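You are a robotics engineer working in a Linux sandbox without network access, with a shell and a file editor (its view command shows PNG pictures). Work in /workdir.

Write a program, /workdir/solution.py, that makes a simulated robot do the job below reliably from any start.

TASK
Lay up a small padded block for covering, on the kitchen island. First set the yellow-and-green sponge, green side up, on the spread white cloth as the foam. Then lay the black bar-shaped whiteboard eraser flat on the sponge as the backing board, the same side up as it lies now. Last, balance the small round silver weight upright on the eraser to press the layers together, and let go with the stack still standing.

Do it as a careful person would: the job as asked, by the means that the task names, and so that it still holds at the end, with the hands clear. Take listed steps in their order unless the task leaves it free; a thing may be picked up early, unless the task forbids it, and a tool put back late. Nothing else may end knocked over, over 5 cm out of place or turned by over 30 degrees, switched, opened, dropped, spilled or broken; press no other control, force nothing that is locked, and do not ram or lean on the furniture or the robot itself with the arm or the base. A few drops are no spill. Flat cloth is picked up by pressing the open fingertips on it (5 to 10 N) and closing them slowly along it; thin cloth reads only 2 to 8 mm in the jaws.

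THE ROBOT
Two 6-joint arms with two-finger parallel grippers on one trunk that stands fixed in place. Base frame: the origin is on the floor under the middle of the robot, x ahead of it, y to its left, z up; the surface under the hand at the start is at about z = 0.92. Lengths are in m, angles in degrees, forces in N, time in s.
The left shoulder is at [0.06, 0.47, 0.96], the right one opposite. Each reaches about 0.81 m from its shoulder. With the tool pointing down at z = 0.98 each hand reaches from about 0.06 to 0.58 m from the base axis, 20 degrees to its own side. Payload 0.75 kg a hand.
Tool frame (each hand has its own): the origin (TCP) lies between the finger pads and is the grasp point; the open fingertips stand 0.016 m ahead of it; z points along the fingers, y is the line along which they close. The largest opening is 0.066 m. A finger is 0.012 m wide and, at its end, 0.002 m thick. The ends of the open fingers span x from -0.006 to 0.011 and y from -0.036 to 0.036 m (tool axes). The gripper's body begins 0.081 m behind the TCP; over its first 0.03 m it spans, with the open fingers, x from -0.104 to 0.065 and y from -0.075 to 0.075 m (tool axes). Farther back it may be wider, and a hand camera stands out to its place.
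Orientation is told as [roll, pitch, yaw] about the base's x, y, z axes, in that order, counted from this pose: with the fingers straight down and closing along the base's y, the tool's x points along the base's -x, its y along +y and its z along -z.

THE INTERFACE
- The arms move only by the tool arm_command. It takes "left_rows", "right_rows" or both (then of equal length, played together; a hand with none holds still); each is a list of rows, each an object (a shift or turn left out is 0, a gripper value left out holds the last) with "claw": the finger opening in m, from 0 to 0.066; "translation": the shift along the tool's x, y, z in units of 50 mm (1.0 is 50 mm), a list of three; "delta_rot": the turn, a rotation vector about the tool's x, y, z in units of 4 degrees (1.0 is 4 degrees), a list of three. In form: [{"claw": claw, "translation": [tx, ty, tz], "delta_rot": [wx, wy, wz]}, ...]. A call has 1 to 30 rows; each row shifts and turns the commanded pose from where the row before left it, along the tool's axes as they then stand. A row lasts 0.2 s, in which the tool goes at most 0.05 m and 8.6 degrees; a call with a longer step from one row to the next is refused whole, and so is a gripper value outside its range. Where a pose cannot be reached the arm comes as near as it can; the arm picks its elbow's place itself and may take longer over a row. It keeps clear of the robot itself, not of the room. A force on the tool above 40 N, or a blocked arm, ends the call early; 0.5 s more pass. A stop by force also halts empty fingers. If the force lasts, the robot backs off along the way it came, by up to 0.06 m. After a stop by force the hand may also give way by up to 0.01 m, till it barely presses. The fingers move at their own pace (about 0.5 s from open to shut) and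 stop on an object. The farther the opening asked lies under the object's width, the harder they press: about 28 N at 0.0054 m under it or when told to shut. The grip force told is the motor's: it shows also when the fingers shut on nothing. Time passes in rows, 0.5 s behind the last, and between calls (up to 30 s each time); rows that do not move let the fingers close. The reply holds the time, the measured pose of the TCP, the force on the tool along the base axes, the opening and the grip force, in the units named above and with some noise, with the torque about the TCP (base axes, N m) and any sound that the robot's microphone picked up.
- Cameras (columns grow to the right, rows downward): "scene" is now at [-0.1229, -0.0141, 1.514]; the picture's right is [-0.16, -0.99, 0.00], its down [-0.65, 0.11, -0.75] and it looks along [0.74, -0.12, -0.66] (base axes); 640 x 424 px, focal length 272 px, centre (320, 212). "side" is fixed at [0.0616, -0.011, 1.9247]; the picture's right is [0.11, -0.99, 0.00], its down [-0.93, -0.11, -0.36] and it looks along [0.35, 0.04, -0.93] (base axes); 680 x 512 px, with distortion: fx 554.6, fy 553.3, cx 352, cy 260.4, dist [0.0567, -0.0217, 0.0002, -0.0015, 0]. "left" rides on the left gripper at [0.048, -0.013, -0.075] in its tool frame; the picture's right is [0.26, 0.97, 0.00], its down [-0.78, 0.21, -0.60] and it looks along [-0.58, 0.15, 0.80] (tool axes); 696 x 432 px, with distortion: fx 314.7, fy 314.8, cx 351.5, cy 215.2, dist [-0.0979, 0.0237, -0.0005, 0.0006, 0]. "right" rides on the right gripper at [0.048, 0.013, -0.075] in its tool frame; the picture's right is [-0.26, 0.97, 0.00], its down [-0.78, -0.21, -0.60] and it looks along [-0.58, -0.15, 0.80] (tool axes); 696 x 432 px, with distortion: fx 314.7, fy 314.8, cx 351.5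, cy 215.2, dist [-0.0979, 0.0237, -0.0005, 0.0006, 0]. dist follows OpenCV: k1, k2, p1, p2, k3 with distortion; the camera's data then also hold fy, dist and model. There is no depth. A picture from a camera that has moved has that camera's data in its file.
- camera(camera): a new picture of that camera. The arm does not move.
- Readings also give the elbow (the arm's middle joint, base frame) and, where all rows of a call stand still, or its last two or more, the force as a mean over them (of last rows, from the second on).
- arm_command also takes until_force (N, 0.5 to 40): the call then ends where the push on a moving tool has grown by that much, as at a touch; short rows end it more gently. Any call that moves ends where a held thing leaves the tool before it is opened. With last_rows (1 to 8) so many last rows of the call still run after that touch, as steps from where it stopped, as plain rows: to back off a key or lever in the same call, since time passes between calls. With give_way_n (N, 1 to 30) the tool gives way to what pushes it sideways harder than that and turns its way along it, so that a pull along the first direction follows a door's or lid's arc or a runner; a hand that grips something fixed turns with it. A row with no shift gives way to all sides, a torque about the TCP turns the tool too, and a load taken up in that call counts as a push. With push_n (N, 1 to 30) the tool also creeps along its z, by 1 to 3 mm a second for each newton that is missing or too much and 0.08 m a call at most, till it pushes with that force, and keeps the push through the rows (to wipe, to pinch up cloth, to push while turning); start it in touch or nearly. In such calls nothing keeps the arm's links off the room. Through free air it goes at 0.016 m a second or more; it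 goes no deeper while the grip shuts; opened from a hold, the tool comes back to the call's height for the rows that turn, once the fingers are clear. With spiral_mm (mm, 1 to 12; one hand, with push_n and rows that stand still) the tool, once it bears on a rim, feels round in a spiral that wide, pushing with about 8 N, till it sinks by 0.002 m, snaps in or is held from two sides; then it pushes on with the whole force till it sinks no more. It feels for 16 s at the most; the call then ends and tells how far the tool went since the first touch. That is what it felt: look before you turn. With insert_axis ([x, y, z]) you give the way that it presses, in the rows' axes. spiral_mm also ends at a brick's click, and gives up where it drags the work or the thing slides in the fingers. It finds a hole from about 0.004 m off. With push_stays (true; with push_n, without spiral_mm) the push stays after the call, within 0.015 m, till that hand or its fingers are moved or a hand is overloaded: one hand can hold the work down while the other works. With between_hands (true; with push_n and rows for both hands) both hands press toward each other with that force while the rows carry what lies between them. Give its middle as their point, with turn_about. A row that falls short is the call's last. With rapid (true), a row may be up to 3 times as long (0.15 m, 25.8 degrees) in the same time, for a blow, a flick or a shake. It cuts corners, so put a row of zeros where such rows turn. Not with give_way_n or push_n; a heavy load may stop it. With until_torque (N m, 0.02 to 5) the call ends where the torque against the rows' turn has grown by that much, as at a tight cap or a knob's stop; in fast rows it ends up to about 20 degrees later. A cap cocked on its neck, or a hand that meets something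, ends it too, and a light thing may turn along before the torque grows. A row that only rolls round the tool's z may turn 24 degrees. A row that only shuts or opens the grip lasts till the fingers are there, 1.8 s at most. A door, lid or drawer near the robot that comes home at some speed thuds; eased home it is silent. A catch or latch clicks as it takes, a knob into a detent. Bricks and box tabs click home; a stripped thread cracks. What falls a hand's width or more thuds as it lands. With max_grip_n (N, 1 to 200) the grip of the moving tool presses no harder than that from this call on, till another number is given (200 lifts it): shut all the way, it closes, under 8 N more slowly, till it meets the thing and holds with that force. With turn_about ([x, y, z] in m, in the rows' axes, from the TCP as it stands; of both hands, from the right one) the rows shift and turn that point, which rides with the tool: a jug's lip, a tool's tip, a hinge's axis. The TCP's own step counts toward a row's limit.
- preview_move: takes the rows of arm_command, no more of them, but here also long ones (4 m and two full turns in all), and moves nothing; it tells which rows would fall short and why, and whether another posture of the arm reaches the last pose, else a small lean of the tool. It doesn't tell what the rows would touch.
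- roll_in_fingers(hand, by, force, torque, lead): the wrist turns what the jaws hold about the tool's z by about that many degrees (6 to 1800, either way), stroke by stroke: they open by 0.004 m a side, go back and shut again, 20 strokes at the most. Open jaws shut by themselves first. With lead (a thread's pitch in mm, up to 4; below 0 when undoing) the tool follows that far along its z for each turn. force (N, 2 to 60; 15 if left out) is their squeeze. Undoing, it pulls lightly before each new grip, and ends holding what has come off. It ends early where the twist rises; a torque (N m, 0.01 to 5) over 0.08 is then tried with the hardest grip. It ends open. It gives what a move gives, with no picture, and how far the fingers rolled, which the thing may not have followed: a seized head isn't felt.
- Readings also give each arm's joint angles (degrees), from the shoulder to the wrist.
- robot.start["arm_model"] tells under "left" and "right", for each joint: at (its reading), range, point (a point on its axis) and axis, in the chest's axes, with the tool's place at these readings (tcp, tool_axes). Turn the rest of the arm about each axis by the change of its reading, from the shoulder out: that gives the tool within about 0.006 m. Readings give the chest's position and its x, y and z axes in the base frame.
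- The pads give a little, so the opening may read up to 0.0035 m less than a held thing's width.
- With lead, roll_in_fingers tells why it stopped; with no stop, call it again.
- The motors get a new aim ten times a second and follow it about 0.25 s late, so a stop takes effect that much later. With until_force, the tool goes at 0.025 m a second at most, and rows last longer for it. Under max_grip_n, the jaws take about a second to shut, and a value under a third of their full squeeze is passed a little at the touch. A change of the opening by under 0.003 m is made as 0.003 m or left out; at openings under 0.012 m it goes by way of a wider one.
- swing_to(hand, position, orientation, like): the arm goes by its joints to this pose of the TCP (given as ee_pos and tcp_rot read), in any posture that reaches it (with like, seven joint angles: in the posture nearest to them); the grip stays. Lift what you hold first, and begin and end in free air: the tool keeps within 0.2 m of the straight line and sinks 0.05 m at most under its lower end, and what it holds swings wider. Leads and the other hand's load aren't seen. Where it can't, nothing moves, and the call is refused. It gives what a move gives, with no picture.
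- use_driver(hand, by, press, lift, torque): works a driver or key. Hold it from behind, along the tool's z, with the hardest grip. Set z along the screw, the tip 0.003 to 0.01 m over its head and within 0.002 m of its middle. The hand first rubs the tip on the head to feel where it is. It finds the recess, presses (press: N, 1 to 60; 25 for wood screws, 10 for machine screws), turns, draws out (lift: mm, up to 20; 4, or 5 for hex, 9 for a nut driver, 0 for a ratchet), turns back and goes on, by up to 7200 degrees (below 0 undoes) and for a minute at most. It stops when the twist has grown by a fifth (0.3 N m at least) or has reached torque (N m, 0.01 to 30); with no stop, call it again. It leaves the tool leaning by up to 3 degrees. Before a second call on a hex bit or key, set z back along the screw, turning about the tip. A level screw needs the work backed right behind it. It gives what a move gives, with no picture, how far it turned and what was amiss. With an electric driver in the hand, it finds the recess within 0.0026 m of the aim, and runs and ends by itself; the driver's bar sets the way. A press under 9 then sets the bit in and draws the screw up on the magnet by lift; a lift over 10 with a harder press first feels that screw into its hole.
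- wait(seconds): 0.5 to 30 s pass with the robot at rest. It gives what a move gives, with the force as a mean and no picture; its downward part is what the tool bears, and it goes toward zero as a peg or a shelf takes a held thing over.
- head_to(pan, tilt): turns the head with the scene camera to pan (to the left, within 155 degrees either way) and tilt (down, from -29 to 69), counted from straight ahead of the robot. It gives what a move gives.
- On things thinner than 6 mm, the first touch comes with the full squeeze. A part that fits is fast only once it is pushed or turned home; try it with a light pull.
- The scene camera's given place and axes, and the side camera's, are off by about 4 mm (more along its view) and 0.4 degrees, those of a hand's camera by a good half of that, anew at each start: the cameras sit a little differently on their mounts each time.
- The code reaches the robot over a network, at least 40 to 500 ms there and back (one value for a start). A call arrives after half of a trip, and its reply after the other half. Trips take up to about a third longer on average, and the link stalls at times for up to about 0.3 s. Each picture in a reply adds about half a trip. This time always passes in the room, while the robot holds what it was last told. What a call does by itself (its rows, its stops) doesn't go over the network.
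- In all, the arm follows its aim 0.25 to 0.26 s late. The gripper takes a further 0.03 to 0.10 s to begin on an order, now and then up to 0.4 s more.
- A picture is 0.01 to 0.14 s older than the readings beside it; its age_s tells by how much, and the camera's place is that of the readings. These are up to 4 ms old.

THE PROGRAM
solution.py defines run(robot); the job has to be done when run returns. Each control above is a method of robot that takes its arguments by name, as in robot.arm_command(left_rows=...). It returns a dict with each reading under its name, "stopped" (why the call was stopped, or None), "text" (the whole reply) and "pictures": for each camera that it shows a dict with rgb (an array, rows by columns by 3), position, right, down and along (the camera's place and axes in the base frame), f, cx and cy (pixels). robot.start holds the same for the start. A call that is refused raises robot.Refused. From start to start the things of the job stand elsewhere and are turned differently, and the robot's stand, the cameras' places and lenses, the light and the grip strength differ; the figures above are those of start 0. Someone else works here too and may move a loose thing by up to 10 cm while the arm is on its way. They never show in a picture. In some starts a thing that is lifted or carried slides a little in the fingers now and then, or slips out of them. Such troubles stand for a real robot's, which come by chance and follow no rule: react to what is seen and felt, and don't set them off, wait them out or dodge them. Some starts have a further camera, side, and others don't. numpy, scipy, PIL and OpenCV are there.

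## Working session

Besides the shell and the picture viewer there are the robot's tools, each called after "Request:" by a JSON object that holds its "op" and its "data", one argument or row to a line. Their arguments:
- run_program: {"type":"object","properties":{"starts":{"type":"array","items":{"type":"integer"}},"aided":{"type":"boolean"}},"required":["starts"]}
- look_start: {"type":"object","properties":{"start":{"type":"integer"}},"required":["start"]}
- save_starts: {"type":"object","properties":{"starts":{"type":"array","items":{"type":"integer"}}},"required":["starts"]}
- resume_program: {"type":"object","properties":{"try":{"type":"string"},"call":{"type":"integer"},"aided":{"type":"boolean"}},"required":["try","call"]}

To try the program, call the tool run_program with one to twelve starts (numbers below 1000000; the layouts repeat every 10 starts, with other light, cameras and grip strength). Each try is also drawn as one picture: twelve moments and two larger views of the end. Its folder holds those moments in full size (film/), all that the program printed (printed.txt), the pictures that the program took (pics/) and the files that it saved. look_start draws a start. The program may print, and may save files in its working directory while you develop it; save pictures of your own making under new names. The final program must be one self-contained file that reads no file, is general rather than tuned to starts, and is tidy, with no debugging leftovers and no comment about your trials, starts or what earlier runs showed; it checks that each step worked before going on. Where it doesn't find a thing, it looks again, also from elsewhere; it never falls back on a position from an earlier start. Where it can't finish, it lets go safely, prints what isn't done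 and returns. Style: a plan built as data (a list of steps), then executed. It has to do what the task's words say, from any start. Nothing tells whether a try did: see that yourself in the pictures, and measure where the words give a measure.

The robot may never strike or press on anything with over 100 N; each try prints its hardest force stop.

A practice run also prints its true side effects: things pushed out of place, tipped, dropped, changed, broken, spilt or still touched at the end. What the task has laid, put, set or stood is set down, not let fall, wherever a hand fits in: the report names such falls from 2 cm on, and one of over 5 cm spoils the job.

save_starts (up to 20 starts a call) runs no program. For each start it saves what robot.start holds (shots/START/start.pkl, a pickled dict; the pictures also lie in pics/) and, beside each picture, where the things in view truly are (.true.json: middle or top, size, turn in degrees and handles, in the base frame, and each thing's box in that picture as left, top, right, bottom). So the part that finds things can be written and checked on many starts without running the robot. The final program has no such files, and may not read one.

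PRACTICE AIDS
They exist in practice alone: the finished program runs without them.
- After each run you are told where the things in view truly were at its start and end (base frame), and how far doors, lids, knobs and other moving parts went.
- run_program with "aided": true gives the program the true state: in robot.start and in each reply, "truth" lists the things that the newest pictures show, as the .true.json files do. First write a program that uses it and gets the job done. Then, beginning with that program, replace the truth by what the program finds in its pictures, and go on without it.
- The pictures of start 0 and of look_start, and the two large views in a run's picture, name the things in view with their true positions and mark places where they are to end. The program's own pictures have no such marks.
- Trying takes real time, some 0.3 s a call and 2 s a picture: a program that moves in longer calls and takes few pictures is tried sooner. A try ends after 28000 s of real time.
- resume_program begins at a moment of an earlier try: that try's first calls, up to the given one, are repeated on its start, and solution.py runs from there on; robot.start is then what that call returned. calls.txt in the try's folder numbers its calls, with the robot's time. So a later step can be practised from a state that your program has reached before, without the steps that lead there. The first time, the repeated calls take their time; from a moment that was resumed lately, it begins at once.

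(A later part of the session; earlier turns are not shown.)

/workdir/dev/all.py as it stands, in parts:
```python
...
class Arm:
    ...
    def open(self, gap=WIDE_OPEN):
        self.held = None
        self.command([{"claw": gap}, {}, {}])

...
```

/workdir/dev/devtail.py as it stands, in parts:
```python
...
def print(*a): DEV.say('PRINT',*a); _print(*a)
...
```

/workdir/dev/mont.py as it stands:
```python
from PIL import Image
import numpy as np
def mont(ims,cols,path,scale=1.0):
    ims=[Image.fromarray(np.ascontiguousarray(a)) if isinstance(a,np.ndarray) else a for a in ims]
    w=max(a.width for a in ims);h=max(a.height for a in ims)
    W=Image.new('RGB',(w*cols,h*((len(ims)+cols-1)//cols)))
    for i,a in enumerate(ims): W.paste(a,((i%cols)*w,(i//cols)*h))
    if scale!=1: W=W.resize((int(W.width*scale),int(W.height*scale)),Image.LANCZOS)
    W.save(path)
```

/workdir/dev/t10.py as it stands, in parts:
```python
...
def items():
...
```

```bash
cd /workdir; cat dev/p6_job.py; cat dev/build.sh dev/sum.sh dev/sh.py dev/devtail.py
```

```text
# ------------------------------------------------------------------ the job

@dataclass(frozen=True)
class Step:
    words: str
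    thing: str
    support: str


PLAN = [
    Step("set the sponge, green side up, on the cloth", thing="sponge", support="cloth"),
    Step("lay the eraser flat on the sponge", thing="eraser", support="sponge"),
    Step("balance the weight upright on the eraser", thing="weight", support="eraser"),
]
MOST_MOVES = 20


class Job:
    LOOKOUTS = ((0.32, 0.28), (0.3, 0.08), (0.5, 0.1), (0.52, 0.3))  # ahead, and to the arm's own side

    def __init__(self, robot):
        self.arms = [Arm(robot, side) for side in SHOULDER]
        self.things = {thing.name: thing for thing in (Cloth(), Sponge(), Eraser(), Weight())}
        self.scene = Scene(robot, self.arms, list(self.things.values()))
        self.origin = None  # the tool's pose just after it lifted its load

    def is_done(self, step):
        thing = self.things[step.thing]
        return self.scene.rests_on(thing, self.things[step.support], thing.margin)

    # ---- getting about

    def travel(self, arm, goal):
        """Cross the counter well above all that stands on it; a load stays as low as is safe."""
        if self.scene.counter is None:
            return arm.move(goal, 0.03)
        relief = self.scene.relief(arm.held)
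        if arm.held:
            points = np.vstack([HAND_POINTS, arm.grip.apply(arm.held.footprint - arm.held.sag * UP)])
            arm.travel(goal, lambda tools: headroom(tools, np.maximum(relief, TOP + 0.008), points, 0.02), 0.02)
        else:
            arm.travel(goal, lambda tools: headroom(tools, np.maximum(relief, TOP + 0.03), HAND_POINTS, 0.03), 0.03)

    def withdraw(self, arm):
        """Get the hand out of the way: back to where it took its load, or open and parked."""
        if arm.held is None and arm.gap < WIDE_OPEN - 0.004:
            arm.open(WIDE_OPEN if arm.gap > EMPTY else 2 * EMPTY)  # shut jaws may have caught the cloth
        if arm.among_things:
            arm.among_things = False
            arm.move(arm.pose.shifted((0.025 + arm.held.sag) * UP) if arm.held else drawn_back(arm.pose, 0.06))
        if arm.held:
            self.travel(arm, self.origin.shifted(arm.held.sag * UP))
        elif not arm.parked:
            self.travel(arm, arm.rest)
        if arm.held is None and arm.gap < WIDE_OPEN - 0.004:
            arm.open()

    def survey(self):
        """With the hands out of the way, find all things: from the head, or else from the hands."""
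        for arm in self.arms:
            self.withdraw(arm)
        missing = self.scene.look_round()
        for arm in self.arms:
            if missing and not any(other.held for other in self.arms):
                missing = self.scout(arm, missing)
        for thing in missing:
            thing.pose, thing.ruled_out = None, []

    def scout(self, arm, missing):
        """Look over the arm's side of the counter from the hand; returns the things still not seen."""
        for ahead, aside in self.LOOKOUTS:
            place = np.array([ahead, aside * np.sign(SHOULDER[arm.side][1]), TOP + 0.16])
            self.travel(arm, Pose(place, rot_z(bearing(place - SHOULDER[arm.side])) @ POINTING_DOWN))
            view = self.scene.hand_view(arm)
            found = {thing: self.scene.search(thing, view, distance(PLACES, place) < 0.25) for thing in missing}
            for thing, pose in found.items():
                thing.pose = pose or thing.pose
            missing = [thing for thing in missing if found[thing] is None]
            if not missing:
                break
        self.withdraw(arm)
        return missing

    # ---- taking and putting

    def steer(self, arm, thing, offset, slack, step):
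        """Bring the tool to this pose in the thing's frame, looking after each move.  True if a look measured it."""
        measured = False
        for allowed in (1, 1, 1.5, 2):
            arm.move(thing.pose @ offset, step)
            measured |= self.scene.track(arm, thing, 0.015)
            now = thing.pose.inverse() @ arm.pose
            miss = np.append(now.pos - offset.pos, np.linalg.norm(vector_of(now.rot @ offset.rot.T)))
            DEV.miss(arm, miss) #DEV
            if (np.abs(miss) < allowed * np.array([*slack, 0.04])).all():
                return measured
        raise Trouble(f"the {arm.side} hand does not settle at the {thing.name}")

    def take(self, thing, leg):
        """Close in on the thing, grip it and lift it."""
        arm, thing.pose = leg.arm, leg.source
        self.travel(arm, thing.pose @ drawn_back(leg.grip, 0.065))
        measured = self.scene.track(arm, thing, 0.025)
        arm.among_things = True
        above = drawn_back(leg.grip, thing.size[2] - thing.tip_height + 0.008)
        if not (self.steer(arm, thing, above, (0.005, 0.005, 0.008), 0.008) or measured):
            thing.rule_out()
            raise Trouble(f"the {thing.name} does not show clearly from the hand")
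        self.steer(arm, thing, leg.grip, (0.003, 0.003, 0.0025), 0.005)
        if thing.sink:
            arm.move(arm.pose.shifted(-thing.sink * UP))
        offset = (thing.pose.inverse() @ arm.pose).pos - leg.grip.pos
        arm.shut(thing.squeeze)
        DEV.say('gap', arm.gap, arm.reply[arm.side + '_gripper_force'], 'offset', offset * 1000, 'after', ((thing.pose.inverse() @ arm.pose).pos - leg.grip.pos) * 1000) #DEV
        if not thing.gaps[0] < arm.gap < thing.gaps[1]:
            raise Trouble(f"the fingers did not close on the {thing.name}")
        across = leg.grip.rot[:, 1]
        arm.hold(thing, leg.grip.shifted(offset - across * (across @ offset)).inverse())
        self.origin = drawn_back(arm.pose, 0.03)
        arm.move(self.origin)
        arm.among_things = False
        self.scene.hand_view(arm)

    def follow_support(self, support, view):
        """Measure the layer that the load is to go on; from the head, if the hand does not see it."""
        seen = self.scene.confirm(support, view)
        if seen is None:
            seen = self.scene.confirm(support, self.scene.head_view())
            if seen is None or distance(seen.pos, support.pose.pos) > 0.012:
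                raise Trouble(f"the {support.name} is not where it was")
        else:
            support.pose = seen

    def put(self, thing, leg, support):
        """Carry the thing to its target, which moves with the support, set it down and let go."""
        arm = leg.arm
        seat = support and support.pose.inverse() @ leg.target

        def look():
            """The target as it is now, and how far the thing is off it."""
            view = self.scene.hand_view(arm)
            if support:
                self.follow_support(support, view)
            place = support.pose @ seat if support else leg.target
            DEV.miss(arm, np.append((place.inverse() @ thing.pose).pos, 0)) #DEV
            return place, distance(thing.pose.pos, place.pos)

        self.travel(arm, leg.target.shifted((0.028 + thing.sag) * UP) @ arm.grip.inverse())
        arm.among_things = True
        target, miss = look()
        for height, slack in ((0.013, 1), (0.011, 1), (0.009, 1.5)) if support else ():
            arm.move(target.shifted(height * UP) @ arm.grip.inverse())
            target, miss = look()
            if miss < slack * thing.slack:
                break
        for _ in range(2):
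            arm.move(target.shifted(-0.003 * UP) @ arm.grip.inverse(), 0.003)
            if thing.pose.pos[2] < target.pos[2] + 0.003:
                break
        for _ in range(3):
            was, (target, miss) = target, look()
            if support and miss > 3 * thing.slack:
                raise Trouble(f"the {thing.name} has come down off the middle of the {support.name}")
            if distance(target.pos, was.pos) < 0.002:
                break
        thing.pose = standing(*thing.pose.pos[:2], target.pos[2], thing.pose.yaw)
        thing.ruled_out, thing.setbacks = [], 0
        arm.open()
        self.scene.confirm(thing, self.scene.hand_view(arm)) #DEV
        arm.move(drawn_back(arm.pose, 0.05))
        arm.among_things = False
        thing.pose = self.scene.confirm(thing, self.scene.hand_view(arm)) or thing.pose

    # ---- one move toward a step

    @staticmethod
    def goals(thing, support):
        """Where on the support the thing may go, and what each place costs."""
        if support.flat:
            shoulder = min(SHOULDER.values(), key=lambda shoulder: distance(shoulder, support.pose.pos))
            yaw, turns = bearing(support.pose.pos - shoulder), np.radians([-30, -15, 0, 15, 30])
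        else:
            yaw, turns = support.pose.yaw, np.radians([0] if len(thing.turns) > 1 else [-30, -15, 0, 15, 30])
        yaws = yaw + np.append(turns, turns + np.pi)
        return standing(*support.pose.pos[:2], support.top, yaws), np.tile(turns ** 2, 2)

    def in_the_way(self, thing, support):
        """The uppermost later layer that lies on the thing or where it is to go."""
        later = self.scene.things[self.scene.things.index(thing) + 1:]
        on_it = [other for other in later if other.pose and thing.beyond(other.pose.pos) < 0]
        at_goal = [other for other in later if other.pose and other.beyond(support.pose.pos) < 0.055]
        return max(on_it + at_goal, key=lambda other: other.top, default=None)

    def move(self, thing, support=None):
        """Move the thing once: onto the support, nearer to it, or without one just aside."""
        goals, costs = self.goals(thing, support) if support else (None, None)
        scene = self.scene
        leg = choose_leg(self.arms, thing, goals, costs, scene.relief(thing), scene.room(thing), scene.snags(thing))
        thing.setbacks += 1  # unless the move gets to its end
        if leg is None:
            if not self.scene.held(thing):
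                thing.rule_out()
            raise Trouble(f"neither arm can bring the {thing.name} to its place")
        DEV.leg(thing, leg) #DEV
        if leg.arm.held is None:
            self.take(thing, leg)
        self.put(thing, leg, support if leg.final and not support.flat else None)

    def advance(self, step):
        """Make the next move that the step needs."""
        thing, support = self.things[step.thing], self.things[step.support]
        load = next((arm.held for arm in self.arms if arm.held), None)
        if not thing.pose or not support.pose:
            if load:
                return self.move(load)
            raise Trouble(f"the {(support if thing.pose else thing).name} is nowhere to be seen")
        obstacle = self.in_the_way(thing, support)
        mover = load or obstacle or thing
        self.move(mover, support if mover is thing and obstacle is None else None)

    def let_go(self):
        """Set what a hand still holds back where it was taken from, and park both hands."""
        for arm in self.arms:
            with contextlib.suppress(Trouble):
                self.withdraw(arm)
                if arm.held:
                    pose, arm.among_things = arm.held.pose, True
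                    floor = self.scene.floor_under(arm.held, pose.pos)
                    arm.move(standing(*pose.pos[:2], floor - 0.003, pose.yaw) @ arm.grip.inverse(), 0.003)
            if arm.held:
                arm.open()
            self.withdraw(arm)


def run(robot):
    job, left = Job(robot), PLAN
    setbacks = (Trouble, robot.Refused, ValueError, RuntimeError)
    for moves in range(MOST_MOVES + 1):
        try:
            job.survey()
            left = list(itertools.dropwhile(job.is_done, PLAN))
            if not left:
                print("Done: the stack stands, and the hands are clear.")
                return
            if moves < MOST_MOVES:
                job.advance(left[0])
        except setbacks as setback:
            print(f"Looking again: {setback}")
            if not isinstance(setback, Trouble): DEV.say(traceback.format_exc()) #DEV
    try:
        job.let_go()
    except setbacks as setback:
        print(f"Could not clear the hands: {setback}")
    print("Not done: " + "; ".join(step.words for step in left))
#!/bin/bash
# dev build keeps #DEV lines; "final" strips them
cd /workdir
cat dev/p[0-9]_*.py > dev/all.py
if [ "$1" = final ]; then grep -v '#DEV' dev/all.py > solution.py; elif [ "$1" = dev ]; then cat dev/all.py dev/devtail.py > solution.py; fi
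#!/bin/bash
# one summary per run: legs, setbacks, grips
for r in /workdir/runs/$1*; do echo "== $(basename $r)"; grep -E 'LEG|PRINT|HOOK|^gap|Traceback' $r/dev.txt | sed -E 's/yaw\/roll\/tilt//; s/ +/ /g; s/offset.*after//' | cut -c1-${2:-100}; done
import sys,glob,pickle,cv2,numpy as np; sys.path.insert(0,'/workdir/dev')
from mont import mont
run=sorted(glob.glob(f'/workdir/runs/*{sys.argv[1]}'))[-1]; log=pickle.load(open(run+'/log.pkl','rb'))
idx=eval(sys.argv[2]); cols=int(sys.argv[3]) if len(sys.argv)>3 else 4; sc=float(sys.argv[4]) if len(sys.argv)>4 else 0.55
ims=[]
for i in idx:
    if i>len(log): continue
    e=log[i-1 if i>0 else i]; a=e['pic']['rgb'].copy()
    for uv,ok in e['marks']:
        for u in uv: cv2.circle(a,(int(round(u[0])),int(round(u[1]))),1 if e['side']!='head' else 0,(255,0,0) if ok else (255,0,255),-1)
    cv2.putText(a,str(e['n']),(5,30),0,1,(255,255,0),2); ims.append(a)
mont(ims,cols,'/workdir/pics/m0.png',sc)


import pickle, traceback
np.set_printoptions(precision=1,suppress=True,linewidth=200)
class Dev:
    n=0; log=[]; lines=[]; truth={}
    def say(s,*a):
        s.lines.append(' '.join(str(x) for x in a))
    def entry(s,sc,v,**k):
        s.n+=1
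        s.log.append(dict(n=s.n,pic=s.lastpic,camera=(v.camera.pos,v.camera.rot),things={t.name:(t.pose.pos,t.pose.rot) for t in sc.things if t.pose},truth=dict(s.truth),clear=np.packbits(v.clear>0),marks=[],**k))
    def head(s,sc,v):
        s.entry(sc,v,side='head',colour=sc.counter.colour); s.say(f'#{s.n} head',sc.head_look)
    def view(s,sc,arm,v):
        s.entry(sc,v,tool=(arm.pose.pos,arm.pose.rot),gap=arm.gap,side=arm.side,held=arm.held and arm.held.name,colour=arm.stone_colour)
        s.say(f'#{s.n} {arm.side} reg',getattr(v,'quality',None),'err',arm.error.pos*1000,np.degrees(vector_of(arm.error.rot)),'bend',round(np.degrees(joints_for(arm.side,arm.reading)[2])),'gap',arm.gap)
    def mark(s,th,v,p,ok):
        if s.log and p is not None: s.log[-1]['marks'].append((v.project(p.apply(th.outline(v,p)[0])),ok))
    def held(s,arm,th,v,seen):
        s.say('   held',th.name,getattr(th,'last',None),seen and f'{(th.pose.inverse()@seen).pos*1000} {np.degrees(vector_of(th.pose.rot.T@seen.rot))}')
        s.mark(th,v,seen or getattr(th,"lastpose",None),seen is not None)
    def found(s,how,th,v,p):
        t=s.truth.get({'cloth':'dish cloth','eraser':'whiteboard eraser','weight':'napkin weight'}.get(th.name,th.name))
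        s.say('  ',how,th.name,getattr(th,'last',None),p and f'{p.pos*1000} {np.degrees(p.yaw):.0f}','dt',p and t and (p.pos-t['centre'])[:2]*1000, getattr(th,'scores','') if how=='search' else '')
        s.mark(th,v,p or getattr(th,'lastpose',None),p is not None)
    def miss(s,arm,m): s.say('   miss',m[:3]*1000,round(float(np.degrees(m[3])),1))
    def leg(s,th,leg):
        st=stance_of(leg.arm.side,leg.source@leg.grip); en=stance_of(leg.arm.side,leg.target@leg.grip)
        t=f'LEG {th.name} {'stack' if leg.final else 'shift'} {leg.arm.side} cost {leg.cost:.2f} yaw/roll/tilt {np.degrees(st[3:])} -> {np.degrees(en[3:])} to {leg.target.pos*1000}'
        s.say(t)
DEV=Dev()
class Spy:
    def __init__(s,r): s.r=r; s.start=r.start; s.Refused=r.Refused
    def __getattr__(s,k):
        f=getattr(s.r,k)
        def g(**a):
            out=f(**a)
            if k=='camera':
                DEV.lastpic=out['pictures'][a['camera']]
                DEV.truth.update({t['name']:t for t in out.get('truth') or []})
            if out.get('stopped'): DEV.say('STOPPED',out['stopped'])
            return out
        return g
_run=run; _print=print
def print(*a): DEV.say('PRINT',*a); _print(*a)
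def run(robot):
    try: _run(Spy(robot))
    except Exception: print(traceback.format_exc()[-700:])
    finally:
        open('dev.txt','w').write('\n'.join(l for l in DEV.lines if not l.startswith('PRINT LEG')))
        pickle.dump(DEV.log,open('log.pkl','wb'))
```

```bash
cd /workdir; ls runs | tail -15; cat runs/041_start100/dev.txt | head -120 | cut -c1-170; python dev/sh.py 041_start100 '[12,13,14,15,16,17,18,19,20]' 3 0.7
```

```text
039_start102
039_start103
039_start104
039_start105
039_start106
039_start107
039_start108
039_start109
040_start15
040_start21
040_start45
040_start49
041_start100
041_start102
041_start107
#1 head 0
   search cloth (1.0, 1.0, 1.0) [ 536.4 -134.4  920. ] 6 dt [13.4 -2.4] 0.89
   search sponge (1.0, 0.99, 1.0) [ 504.9 -325.7  920. ] 172 dt [13.9 -6.7] 0.94
   search eraser (0.99, 0.94, 1.0) [ 378.  -313.7  920. ] 108 dt [ 8.  -6.7] 0.83
   search weight (0.73, 0.65) [594.  61. 920.] 0 dt [ 6. -2.] 0.74
LEG sponge stack right cost 0.18 yaw/roll/tilt [ 20.5   0.  -10. ] -> [ 32.9   0.  -10. ] to [ 536.4 -134.4  925. ]
#2 right reg (143, 164) err [ 8.3 -6.5  4.1] [ 1.5 -1.8  5.3] bend 82 gap 0.066
   confirm sponge (0.97, 1.0, 1.0) [ 501.7 -323.6  920.8] -9 dt [10.7 -4.6] 
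#3 right reg (111, 143) err [ 8.  -6.2  2.8] [ 1.5 -1.6  4.9] bend 87 gap 0.066
   confirm sponge (0.98, 1.0, 1.0) [ 501.6 -323.6  920.9] -9 dt [10.6 -4.6] 
   miss [ 1.  -1.4 -0.4] 0.2
#4 right reg (80, 101) err [ 8.  -6.8  2.2] [ 1.4 -1.5  4.8] bend 90 gap 0.066
   confirm sponge (1.0, 1.0, 0.99) [ 501.3 -323.7  921.1] -9 dt [10.3 -4.7] 
   miss [ 0.7  0.1 -1.8] 0.5
gap 0.0363 3.3 offset [ 0.7  0.1 -1.8] after [ 0.1  0.3 -4.3]
#5 right reg (75, 83) err [ 7.7 -5.9  2.8] [ 1.4 -1.5  5. ] bend 87 gap 0.0361
#6 right reg (60, 74) err [ 7.3 -6.6  3.9] [ 1.7 -1.4  6.1] bend 42 gap 0.0361
   miss [-0.2 -0.2 59.6] 0.0
#7 right reg (70, 89) err [ 8.  -6.3  1.3] [ 1.6 -1.8  5.5] bend 52 gap 0.0361
   miss [ 1.9 -0.6 -0.7] 0.0
#8 right reg (124, 148) err [ 6.4 -5.5  2. ] [ 1.6 -1.7  5.3] bend 52 gap 0.066
   confirm sponge (1.0, 0.99, 0.98) [ 536.3 -133.9  926.1] 18 dt [ 9.3 -1.9] 
#9 right reg (156, 200) err [ 6.5 -5.8  3.6] [ 1.6 -1.6  5.9] bend 47 gap 0.066
   confirm sponge (0.98, 1.0, 1.0) [ 537.3 -133.8  925.8] 19 dt [10.3 -1.8] 
#10 head 0
   confirm cloth (0.99, 0.93, 0.6) [ 537.9 -133.4  920. ] 6 dt [14.9 -2.4] 
   confirm sponge (1.0, 0.97, 1.0) [ 540.3 -133.3  924.9] 17 dt [13.3 -1.3] 
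   confirm eraser (0.92, 0.93, 1.0) [ 378.4 -312.7  920. ] 107 dt [ 8.4 -5.7] 
   confirm weight (0.69, 0.6) [594.  61. 920.] 0 dt [ 6. -2.] 
LEG eraser stack right cost 0.91 yaw/roll/tilt [-111.6    0.   -25. ] -> [-19.3   0.  -25. ] to [ 537.3 -133.8  956.8]
#11 right reg (126, 129) err [ 1.2 -3.  -2.3] [3.7 1.9 5.2] bend 82 gap 0.066
   confirm eraser (0.98, 0.99, 1.0) [ 378.8 -311.6  920.4] -71 dt [ 8.8 -4.6] 
#12 right reg (94, 95) err [ 0.8 -3.6 -3. ] [3.2 2.4 4.8] bend 90 gap 0.066
   confirm eraser (1.0, 0.99, 0.98) [ 378.6 -311.6  920.4] -72 dt [ 8.6 -4.6] 
   miss [ 2.3 -1.  -0. ] 1.0
#13 right reg (47, 49) err [ 0.7 -3.9 -3.8] [3.  2.4 4.7] bend 93 gap 0.066
   confirm eraser (0.91, 0.94, 1.0) [ 378.4 -311.6  920.5] -72 dt [ 8.4 -4.6] 
   miss [-0.   1.8  0. ] 0.7
gap 0.0292 24.1 offset [-0.   1.8  0. ] after [ 1.1  0.7 -2.8]
#14 right reg (65, 66) err [ 0.6 -3.5 -2.9] [3.2 2.3 4.9] bend 89 gap 0.0292
   held eraser (0.7, 1.0, 0.91) [-1.6 -0.   4.4] [ 0.1 -0.5  0.1]
#15 right reg (108, 139) err [ 5.7 -5.4  1.6] [-0.2  0.6  5.4] bend 50 gap 0.029
   held eraser (0.93, 1.0, 0.93) [-0.1 -0.2 -5.2] [ 0.1  0.7 -0.6]
   confirm sponge (0.78, 1.0, 0.19) [ 539.  -132.3  925. ] 18 dt [12.  -0.3] 
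   miss [ 1.9 -3.6 30.5] 0.0
#16 right reg (88, 104) err [ 5.9 -5.7  1.9] [-0.1  0.2  5.4] bend 51 gap 0.029
   held eraser (0.95, 1.0, 0.93) [-0.1 -0.1  0. ] [-0.2  0.1 -0.1]
   confirm sponge (0.72, 1.0, 0.11) [ 538.7 -132.4  925.1] 18 dt [11.7 -0.4] 
   miss [ 2.4  0.1 15.5] 0.0
#17 right reg (61, 73) err [ 6.  -6.   1.7] [-0.1  0.2  5.2] bend 54 gap 0.029
   held eraser (0.95, 1.0, 0.93) [ 0.1 -0.1 -0.1] [-0.2 -0.2 -0.1]
   confirm sponge (0.78, 1.0, 0.11) [ 536.1 -133.7  924.6] 18 dt [10.1 -1.7] 
   miss [6.2 0.2 0. ] 0.0
#18 right reg (67, 75) err [ 5.9 -6.   1.7] [-0.2  0.1  5.2] bend 54 gap 0.029
   held eraser (0.9, 1.0, 0.93) [ 0.  -0.1 -0. ] [-0.2  0.  -0. ]
   confirm sponge (0.78, 1.0, 0.1) [ 535.2 -134.1  924.6] 18 dt [ 9.2 -2.1] 
   miss [ 7.3  0.1 -0. ] 0.0
#19 right reg (74, 80) err [ 5.9 -6.5  1.4] [-0.1 -0.1  5.2] bend 55 gap 0.066
   confirm eraser (0.75, 1.0, 1.0) [ 564.4 -123.9  956.5] 18 dt [11.4 -0.9] 
#20 right reg (157, 189) err [ 5.  -5.3  2.3] [-0.  -0.   5.6] bend 54 gap 0.066
   confirm eraser (0.97, 1.0, 1.0) [ 563.5 -124.9  956.3] 19 dt [11.5 -0.9] 
#21 head 0
   confirm cloth (1.0, 0.92, 0.61) [ 536.2 -135.   920. ] 7 dt [14.2 -3. ] 
   confirm sponge (0.94, 0.92, 0.27) [ 539.2 -133.2  925. ] 18 dt [16.2 -0.2] 
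   confirm eraser (1.0, 0.96, 1.0) [ 566.9 -124.8  955.6] 18 dt [14.9 -0.8] 
   confirm weight (0.71, 0.6) [594.  61. 920.] 0 dt [ 6. -2.] 
LEG weight shift left cost 3.64 yaw/roll/tilt [ -9.4   0.  -40. ] -> [-12.1   0.  -40. ] to [420.  30. 920.]
#22 left reg (171, 217) err [3.4 6.1 9. ] [-3.9 -2.2  3.7] bend 53 gap 0.066
   confirm weight (0.88, 0.89, 1.0) [597.   64.5 920.3] -45 dt [9.  1.5] 
#23 left reg (173, 220) err [3.7 6.  7.9] [-3.9 -2.2  3.8] bend 50 gap 0.066
   confirm weight (0.67, 0.8, 1.0) [597.6  64.2 920.1] -45 dt [9.6 1.2] 
   miss [-0.2 -0.9 -0.2] 0.3
#24 left reg (53, 111) err [4.4 6.5 7.5] [-4.  -2.2  3.8] bend 44 gap 0.066
   confirm weight (0.67, 0.8, 1.0) None dt None 
   lingers 0.59 1.0
   miss [0.6 1.4 0.4] 0.1
gap 0.0386 31.2 offset [ 0.6 -0.   0.7] after [ 0.9 -2.2  0.4]
#25 left reg (40, 42) err [3.6 6.6 8.3] [-3.9 -2.1  3.7] bend 48 gap 0.0386
#26 left reg (149, 158) err [3.8 3.8 8.3] [-3.7 -2.2  4.3] bend 79 gap 0.0386
   miss [ 1.4 -3.6 24.3] 0.0
#27 left reg (60, 65) err [3.8 5.1 7.9] [-3.5 -2.2  4.6] bend 81 gap 0.0386
   miss [ 1.   1.6 -0.2] 0.0
#28 left reg (49, 52) err [3.9 5.1 7.7] [-3.5 -2.1  4.6] bend 81 gap 0.0653
   confirm weight (0.67, 0.8, 1.0) None dt None 
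#29 left reg (170, 182) err [3.5 3.8 8.9] [-3.6 -2.1  4.3] bend 84 gap 0.0655
   confirm weight (0.76, 0.91, 1.0) [421.9  30.7 920.4] -60 dt [ 7.9 -0.3] 
#30 head 0
   confirm cloth (1.0, 0.91, 0.61) [ 536.2 -134.9  920. ] 7 dt [14.2 -2.9] 
   confirm sponge (0.94, 0.92, 0.27) [ 539.4 -133.1  925. ] 18 dt [16.4 -0.1] 
   confirm eraser (1.0, 0.96, 1.0) [ 567.  -124.8  955.6] 17 dt [15.  -0.8] 
   confirm weight (0.65, 0.7) [421.9  30.7 920. ] -60 dt [ 7.9 -0.3] 
LEG weight stack right cost 0.78 yaw/roll/tilt [  7.2   0.  -30. ] -> [ -0.2   0.  -30. ] to [ 563.5 -124.9  982.3]
#31 right reg (119, 121) err [ 2.7 -4.9  3.5] [-0.9 -1.4  4.5] bend 62 gap 0.066
   confirm weight (0.99, 0.75, 1.0) [421.5  31.  920.4] 60 dt [ 7.5 -0. ] 
#32 right reg (81, 81) err [ 3.3 -5.5  3.1] [-0.8 -1.5  4.6] bend 58 gap 0.066
   confirm weight (0.81, 0.71, 1.0) [422.   31.5 920.5] 60 dt [8.  0.5] 
   miss [-1.5 -1.8  0.1] 0.3
#33 right reg (35, 37) err [ 3.9 -5.9  2.5] [-0.7 -1.5  4.6] bend 54 gap 0.066
   confirm weight (0.88, 0.79, 1.0) [421.6  30.7 920.8] 60 dt [ 7.6 -0.3] 
   miss [ 1.2 -1.3  0. ] 0.2
gap 0.0386 30.6 offset [ 3.8 -1.3 -0.5] after [ 5.   1.8 -0.7]
#34 right reg (49, 49) err [ 3.5 -5.1  3.2] [-0.7 -1.2  4.7] bend 57 gap 0.0386
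#35 right reg (121, 180) err [ 6.8 -7.1  4.4] [-0.5 -0.8  5.4] bend 42 gap 0.0386
   confirm eraser (1.0, 1.0, 0.45) [ 563.5 -125.2  955.8] 19 dt [11.5 -1.2] 
   miss [ 1.7 -4.2 31.5] 0.0
#36 right reg (110, 145) err [ 6.3 -7.7  4.3] [-0.5 -0.9  5.3] bend 48 gap 0.0386
   confirm eraser (0.83, 1.0, 0.36) [ 564.8 -125.1  957.5] 19 dt [12.8 -1.1] 
   miss [-1.7  3.9  7.4] 0.0
#37 right reg (114, 162) err [ 6.6 -7.2  4.2] [-0.4 -0.9  5.4] bend 44 gap 0.0386
   confirm eraser (0.72, 1.0, 0.39) [ 564.7 -124.9  955.8] 19 dt [12.7 -0.9] 
   miss [-0.1  0.2 15.7] 0.0
#38 right reg (100, 130) err [ 5.9 -7.2  3.6] [-0.7 -1.2  5. ] bend 48 gap 0.0386
   confirm eraser (0.78, 1.0, 0.33) [ 564.1 -124.3  956. ] 19 dt [12.1 -1.3] 
   miss [ 3.4 -1.2  0.6] 0.0
#39 right reg (95, 120) err [ 6.3 -7.6  3.8] [-0.6 -0.9  5.1] bend 48 gap 0.0655
   confirm weight (0.18, 0.3, 1.0) None dt None 
#40 right reg (166, 219) err [ 5.8 -6.8  4.5] [-0.6 -1.   5.4] bend 51 gap 0.0655
   confirm weight (0.24, 0.13, 1.0) None dt None 
#41 head 0
   confirm cloth (1.0, 0.9, 0.56) [ 536. -135.  920.] 6 dt [14. -3.] 
```

View /workdir/pics/m0.png

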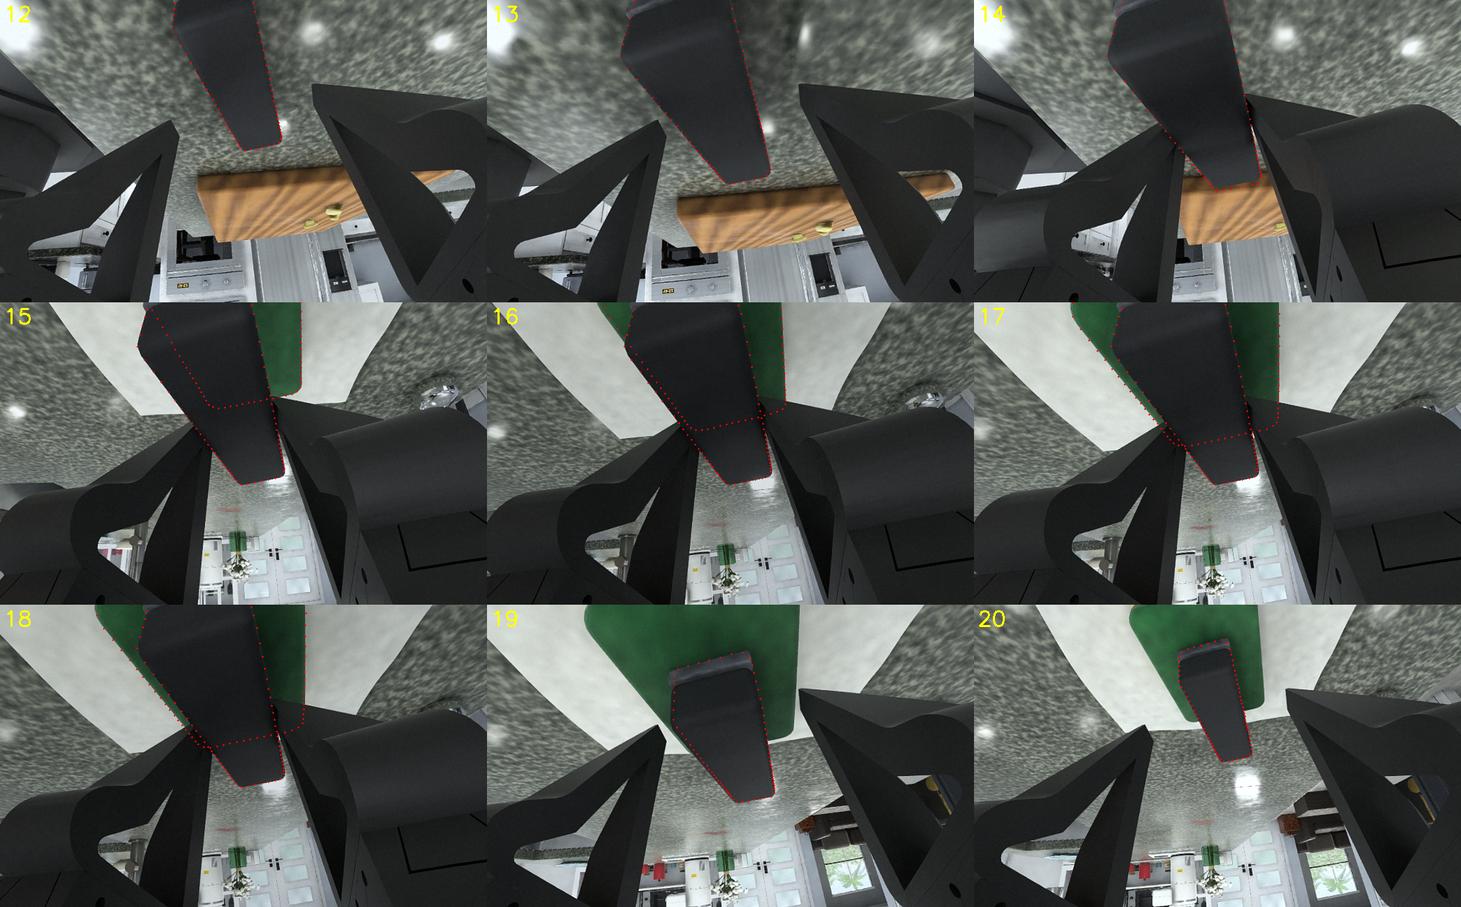

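```bash
cd /workdir; python - <<'E'
import pickle,numpy as np
np.set_printoptions(precision=1,suppress=True,linewidth=200)
log=pickle.load(open('runs/041_start100/log.pkl','rb'))
for e in log[12:22]:
    t=e['truth']
    print(e['n'],e['side'],{k:(np.array(v['centre'])*1000) for k,v in t.items() if k in('whiteboard eraser','sponge','dish cloth')}, 'bel',e['things']['eraser'][0]*1000, 'tool', e.get('tool') and e['tool'][0]*1000)
print(log[17]['truth']['whiteboard eraser'])
print(list(log[17]['truth']))
E
sed -n 1,60p runs/041_start100/calls.txt | cut -c1-160
```

```text
13 right {'sponge': array([ 527., -132.,  942.]), 'dish cloth': array([ 523., -131.,  923.]), 'whiteboard eraser': array([ 370., -307.,  933.])} bel [ 378.6 -311.6  920.4] tool [ 379.7 -309.9  944.4]
14 right {'sponge': array([ 527., -132.,  942.]), 'dish cloth': array([ 523., -131.,  923.]), 'whiteboard eraser': array([ 365., -292.,  964.])} bel [ 374.  -297.4  949. ] tool [ 373.7 -296.2  973. ]
15 right {'sponge': array([ 527., -132.,  942.]), 'dish cloth': array([ 523., -131.,  923.]), 'whiteboard eraser': array([ 532., -133.,  997.])} bel [ 541.6 -134.7  991.7] tool [ 540.9 -133.9 1011.2]
16 right {'sponge': array([ 527., -132.,  942.]), 'dish cloth': array([ 523., -131.,  923.]), 'whiteboard eraser': array([ 531., -130.,  983.])} bel [ 541.  -131.4  971.5] tool [ 541.2 -131.3  996.3]
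17 right {'sponge': array([ 526., -132.,  939.]), 'dish cloth': array([ 523., -131.,  923.]), 'whiteboard eraser': array([ 532., -130.,  967.])} bel [ 541.8 -131.6  955.8] tool [ 541.7 -131.3  980.5]
18 right {'sponge': array([ 526., -132.,  939.]), 'dish cloth': array([ 523., -131.,  923.]), 'whiteboard eraser': array([ 532., -130.,  967.])} bel [ 542.1 -131.7  955.6] tool [ 541.8 -131.4  980.4]
19 right {'sponge': array([ 524., -132.,  941.]), 'dish cloth': array([ 523., -131.,  923.]), 'whiteboard eraser': array([ 553., -123.,  970.])} bel [ 542.1 -131.7  955.6] tool [ 540.1 -132.1  977.8]
20 right {'sponge': array([ 523., -133.,  941.]), 'dish cloth': array([ 522., -132.,  923.]), 'whiteboard eraser': array([ 552., -124.,  970.])} bel [ 542.1 -131.7  955.6] tool [ 515.7 -139.7 1023.4]
21 head {'sponge': array([ 523., -133.,  941.]), 'dish cloth': array([ 522., -132.,  923.]), 'whiteboard eraser': array([ 552., -124.,  970.])} bel [ 563.5 -124.9  956.3] tool None
22 left {'sponge': array([ 523., -133.,  941.]), 'dish cloth': array([ 522., -132.,  923.]), 'whiteboard eraser': array([ 552., -124.,  970.])} bel [ 563.5 -124.9  956.3] tool [ 571.2   93.9 1015.4]
{'name': 'whiteboard eraser', 'centre': [0.532, -0.13, 0.967], 'size': [0.1, 0.03, 0.026], 'yaw': 18.0, 'tilt': 2, 'foot_top_z': [0.953, 0.982]}
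['sponge', 'dish cloth', 'whiteboard eraser', 'napkin weight', 'butcher block board', 'squeezed lime wedge']
1 2.2 s arm_command
2 5.0 s arm_command
3 6.3 s head_to
4 6.4 s camera
5 11.7 s arm_command
6 11.7 s camera
7 14.0 s arm_command
8 14.0 s camera
9 16.5 s arm_command
10 16.5 s camera
11 20.1 s arm_command
12 22.1 s arm_command
13 22.1 s camera
14 25.5 s arm_command
15 25.6 s camera
16 32.1 s arm_command
17 32.2 s camera
18 33.8 s arm_command
19 33.8 s camera
20 36.7 s arm_command
21 36.7 s camera
22 41.9 s arm_command
23 42.0 s camera
24 47.9 s arm_command
25 47.9 s camera
26 50.0 s arm_command
27 50.0 s camera
28 52.6 s arm_command
29 52.6 s camera
30 55.0 s arm_command
31 57.0 s arm_command
32 57.0 s camera
33 63.2 s arm_command
34 63.3 s camera
35 64.9 s arm_command
36 65.0 s camera
37 67.4 s arm_command
38 67.4 s camera
39 67.7 s camera
40 69.3 s arm_command
41 69.3 s camera
42 72.2 s arm_command
43 72.2 s camera
44 77.6 s arm_command
45 77.6 s camera
46 83.8 s arm_command
47 83.8 s camera
48 86.1 s arm_command
49 86.2 s camera
50 88.8 s arm_command
51 88.9 s camera
52 90.1 s arm_command
53 91.5 s arm_command
54 93.6 s arm_command
55 93.7 s camera
56 96.8 s arm_command
57 96.9 s camera
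58 100.1 s arm_command
59 101.6 s arm_command
60 101.7 s camera
```

```bash
cd /workdir; cat > dev/rel.py <<'E'
import pickle,glob,sys,numpy as np
np.set_printoptions(precision=0,suppress=True,linewidth=200)
T={'sponge':'sponge','eraser':'whiteboard eraser','weight':'napkin weight'}
name=sys.argv[1]
for r in sorted(glob.glob('runs/0*')):
    if int(r[5:8])<int(sys.argv[2]): continue
    try: log=pickle.load(open(r+'/log.pkl','rb'))
    except Exception: continue
    for i,(a,b) in enumerate(zip(log,log[1:])):
        if a.get('held')==name and b['side']!='head' and not b.get('held') and name in a['things']:
            p0,R=a['things'][name]
            later=[e for e in log[i+3:i+4] if name in e['things']]
            if not later or p0[2]<0.94: continue
            d=R.T@(later[0]['things'][name][0]-p0)*1000
            ta,tb=a['truth'].get(T[name]),b['truth'].get(T[name])
            t='' if not ta else f"true {R.T@(np.array(tb['centre'])-ta['centre'])*1000} tilt {ta.get('tilt')}"
            print(r[5:],a['n'],'moved',d,'hand',R.T@(b['tool'][0]-a['tool'][0])*1000,t)
E
python dev/rel.py eraser 28; grep -h "slipped" runs/0[23]*/printed.txt runs/04*/printed.txt | sort | uniq -c; ls runs | grep -c '^0[234]'
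```

```text
028_start31 59 moved [ 2.  2. -1.] hand [-1.  1. -1.] true [2. 0. 1.] tilt 1
028_start33 29 moved [ 2. -0. -1.] hand [-0. -0.  1.] true [0. 0. 0.] tilt 0
028_start35 44 moved [ 1. -0. -1.] hand [-0. -2. -2.] true [0. 0. 0.] tilt 0
028_start36 17 moved [2. 0. 1.] hand [-0. -1. -3.] true [1. 1. 1.] tilt 1
028_start38 31 moved [ 7.  0. -0.] hand [0. 1. 0.] true [5. 1. 2.] tilt 2
028_start39 35 moved [1. 0. 0.] hand [-1.  1. -2.] true [1. 1. 1.] tilt 1
031_start30 17 moved [ 1.  0. -1.] hand [-0. -0. -0.] true [ 1. -0. -1.] tilt 1
031_start33 18 moved [ 5. -0. -1.] hand [ 0. -1. -0.] true [ 3. -0.  1.] tilt 1
031_start33 74 moved [ 0.  1. -0.] hand [-0.  1. -3.] true [0. 0. 1.] tilt 1
031_start35 27 moved [-0. -0. -1.] hand [-0. -1. -3.] true [-1.  0. -0.] tilt 0
031_start37 17 moved [ 7. -0. -1.] hand [-1. -0. -0.] true [2. 0. 1.] tilt 1
031_start44 17 moved [ 3. -1. -1.] hand [-0. -0. -1.] true [ 1. -1. -0.] tilt 1
041_start100 18 moved [22. -0.  0.] hand [-2. -0. -3.] true [22.  0.  3.] tilt 2
041_start102 27 moved [ 1.  1. -1.] hand [-0. -1. -2.] true [0. 0. 0.] tilt 1
041_start107 18 moved [ 4. -0.  0.] hand [ 0. -0. -2.] true [1. 1. 2.] tilt 1
     14 Looking again: the weight has slipped out of the fingers
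63
```

```bash
cd /workdir; ls runs/039_start106; for r in runs/0[234]*; do n=$(grep -c slipped $r/printed.txt 2>/dev/null); if [ "$n" != 0 ] && [ -n "$n" ]; then echo "$r slips $n :: $(tail -1 $r/printed.txt | cut -c1-60)"; fi; done; cat runs/039_start106/printed.txt | head; sed -n 30,100p runs/039_start106/calls.txt | tr '\n' ';' | cut -c1-1500
```

```text
calls.txt
film
film.png
pics
printed.txt
solution.py
runs/021_start4 slips 1 :: Done: the stack stands, and the hands are clear.
runs/022_start5 slips 1 :: Not done: balance the weight upright on the eraser
runs/028_start33 slips 3 :: Not done: set the sponge, green side up, on the cloth; lay t
runs/028_start39 slips 1 :: Done: the stack stands, and the hands are clear.
runs/031_start30 slips 2 :: Done: the stack stands, and the hands are clear.
runs/031_start35 slips 3 :: Done: the stack stands, and the hands are clear.
runs/039_start100 slips 2 :: Done: the stack stands, and the hands are clear.
runs/039_start106 slips 1 :: Not done: balance the weight upright on the eraser
Looking again: the weight is not where it was
Looking again: the weight has slipped out of the fingers
Looking again: the weight is not where it was
Looking again: the weight is nowhere to be seen
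Looking again: the weight is nowhere to be seen
Looking again: the weight is not where it was
Looking again: the weight is nowhere to be seen
Looking again: the weight is nowhere to be seen
Looking again: the weight is nowhere to be seen
Looking again: the weight is not where it was
30 75.5 s arm_command;31 77.7 s arm_command;32 78.1 s camera;33 85.2 s arm_command;34 85.7 s camera;35 87.7 s arm_command;36 88.2 s camera;37 91.4 s arm_command;38 91.9 s camera;39 94.1 s arm_command;40 97.1 s arm_command;41 97.5 s camera;42 103.8 s arm_command;43 104.2 s camera;44 111.0 s arm_command;45 111.4 s camera;46 114.1 s arm_command;47 114.5 s camera;48 118.0 s arm_command;49 118.4 s camera;50 120.2 s arm_command;51 122.0 s arm_command;52 124.7 s arm_command;53 125.1 s camera;54 129.8 s arm_command;55 130.3 s camera;56 134.4 s arm_command;57 134.8 s camera;58 137.8 s arm_command;59 140.7 s arm_command;60 141.2 s camera;61 147.1 s arm_command;62 147.6 s camera;63 154.5 s arm_command;64 154.9 s camera;65 161.6 s arm_command;66 162.1 s camera;67 168.6 s arm_command;68 169.0 s camera;69 171.6 s arm_command;70 172.0 s camera;71 175.2 s arm_command;72 175.7 s camera;73 177.6 s arm_command;74 179.3 s arm_command;75 181.8 s arm_command;76 182.2 s camera;77 185.5 s arm_command;78 187.3 s arm_command;79 193.1 s arm_command;80 194.9 s arm_command;81 195.4 s camera;82 197.7 s head_to;83 198.2 s camera;84 200.3 s head_to;85 200.7 s camera;86 206.7 s arm_command;87 207.3 s camera;88 213.2 s arm_command;89 214.8 s head_to;90 215.3 s camera;91 217.5 s head_to;92 217.9 s camera;93 220.1 s head_to;94 220.5 s camera;95 224.9 s arm_command;96 225.4 s camera;97 228.9 s arm_command;98 229.4 s camera;99 233.0 s arm_command;100 233.4 s camera;
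```

```bash
cd /workdir; cat dev/exp_drop.py dev/drop_hook.py | head -120; ls runs | sed 's/_start.*//' | uniq -c | tr '\n' ' '
```

```text
def _run(robot):
    job=Job(robot); job.survey(); sc=job.scene
    w=job.things['weight']; home=w.pose.pos.copy(); arm=job.arms[0]
    rng=np.random.default_rng(int(home[0]*1e7)%1000); T=lambda: DEV.truth['napkin weight']
    off=np.append(job.things['sponge'].pose.pos[:2]-DEV.truth['sponge']['centre'][:2],0)
    w.pose=None; res=[]
    def tool(p,yaw,tilt,back=0):
        rot=rot_z(bearing(p-SHOULDER['left'])+np.radians(yaw))@rot_y(-np.radians(tilt))@POINTING_DOWN
        return Pose(p-back*rot[:,2],rot)
    for k in range(9):
        try:
            p=np.array(T()['centre'])+off
            if p[2]<0.9: break
            if T()['tilt']>20:
                for j in range(4):
                    g=tool(p,rng.uniform(-150,150),rng.uniform(-45,10),rng.choice([0.04,0.07,0.12]))
                    if np.isfinite(effort(arm,g[None],sc.relief())[0][0]): job.travel(arm,g); sc.hand_view(arm); DEV.log[-1]['probe']=1
            p=np.array(T()['centre'])+off; p[2]+=0.0045
            job.travel(arm,tool(p+0.05*UP,0,20)); sc.hand_view(arm); arm.move(tool(p,0,20)); arm.shut(28)
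            arm.move(tool(p+0.04*UP,0,20))
            q=home+[rng.uniform(0.0,0.05),rng.uniform(-0.06,-0.03),rng.uniform(0.06,0.1)]
            arm.move(tool(q,rng.uniform(-100,100),rng.choice([-40,-40,-20,70])),0.025); gap=arm.gap; arm.open()
            job.withdraw(arm); sc.head_view(); res.append((gap,T()['tilt'],T()['centre']))
        except Trouble as e:
            res.append(str(e)[:40]); job.withdraw(arm); sc.head_view()
    print([r if isinstance(r,str) else (r[1] if r[0]>0.02 else 'x') for r in res])

# put the weight on the cloth once, as if it had been dropped there
_move=Job.move
def _hooked(self, thing, support=None):
    if thing.name=='weight' and support and not getattr(self,'hooked',0):
        goals,costs=self.goals(thing,support)
        leg=choose_leg(self.arms,thing,goals,costs,self.scene.relief(thing),self.scene.room(thing),self.scene.snags(thing))
        if leg and leg.final:
            rng=np.random.default_rng(int(abs(thing.pose.pos[0])*1e7)%1000)
            cl,sp=self.things['cloth'],self.things['sponge']
            pts=cl.pose.apply(np.c_[rng.uniform(-0.08,0.08,(300,2)),np.zeros(300)]); pts=pts[sp.beyond(pts)>0.024]
            to=thing.pose.pos-sp.pose.pos
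            pts=pts[np.cos(bearing(pts-sp.pose.pos)-bearing(to))>-0.2]
            for p in pts[:20]:
                leg=choose_leg(self.arms,thing,standing(p[0],p[1],cl.top,np.radians(np.arange(0,360,30))),np.zeros(12),self.scene.relief(thing),self.scene.room(thing),self.scene.snags(thing))
                if leg and leg.final:
                    self.hooked=1; DEV.leg(thing,leg); DEV.say('HOOK beyond',sp.beyond(p)*1000)
                    self.take(thing,leg); self.put(thing,leg,None); thing.pose=None
                    return
    return _move(self,thing,support)
Job.move=_hooked
MOST_MOVES=9
      1 002       3 003       3 004       4 005      12 008       1 009       1 010       1 011       1 012       2 013       2 014       1 015       1 016       4 017       4 018       2 019       3 020       6 021       6 022       1 023       1 024       1 025       1 026       1 027       6 028       1 029       1 030       5 031       1 032       1 033       1 034       1 035       1 036       4 037       4 038      10 039       4 040       3 041 
```

```bash
cd /workdir; cat > dev/sl.py <<'E'
import pickle,glob,sys,numpy as np
np.set_printoptions(precision=0,suppress=True,linewidth=200)
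for r in sorted(glob.glob('runs/0*')):
    if not (21<=int(r[5:8])) or int(r[5:8]) in (37,38,40): continue
    try: log=pickle.load(open(r+'/log.pkl','rb'))
    except Exception: continue
    cur=[]
    for i,e in enumerate(log):
        if e.get('held')=='weight':
            t=e['truth'].get('napkin weight'); p=e['things']['weight'][0]
            cur.append(f"{e['gap']*1000:.1f}/z{p[2]*1000-920:.0f}"+(f"/{(t['centre'][2]-0.0135-p[2])*1000:+.0f}" if t else ''))
        elif cur:
            ok=e['side']!='head' and e['gap']>0.06
            t=e['truth'].get('napkin weight')
            dz=[c for c in cur if c.count('/')==2 and int(c.split('/')[2])<-2]
            if not ok or dz or len(set(round(float(c.split('/')[0])) for c in cur))>1: print(r[5:],e['n'],' '.join(cur),'ok' if ok else f"LOST {t and (np.array(t['centre'])*1000, t['tilt'])} sponge {e['things'].get('sponge',[0])[0]*1000}")
            cur=[]
E
python dev/sl.py
```

```text
021_start0 40 38.9/z25/-1 38.9/z95/-4 38.9/z78/-3 38.5/z64/-4 ok
021_start3 52 38.6/z26/-2 38.6/z88/-3 38.6/z79/-3 38.6/z62/-2 ok
021_start4 35 38.6/z24/-0 38.4/z31/-2 38.4/z15/-2 38.4/z10/-2 38.4/z2/-2 ok
022_start2 38 37.4/z29/-4 37.4/z89/-5 37.4/z74/-5 37.4/z65/-4 37.4/z65/-5 ok
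022_start5 34 38.5/z28/+1 LOST (array([443., 176., 938.]), 1) sponge [526. 116. 925.]
022_start6 38 38.7/z28/-2 38.7/z90/-3 38.7/z74/-2 38.7/z63/-2 ok
028_start35 64 38.0/z30/-3 37.2/z91/-2 37.2/z73/-3 37.2/z62/-3 ok
031_start30 29 38.8/z20/-1 38.4/z29/-2 38.4/z4/-3 ok
041_start100 39 38.6/z26/-1 38.6/z93/-3 38.6/z71/-2 38.6/z77/-2 38.6/z63/-1 ok
```

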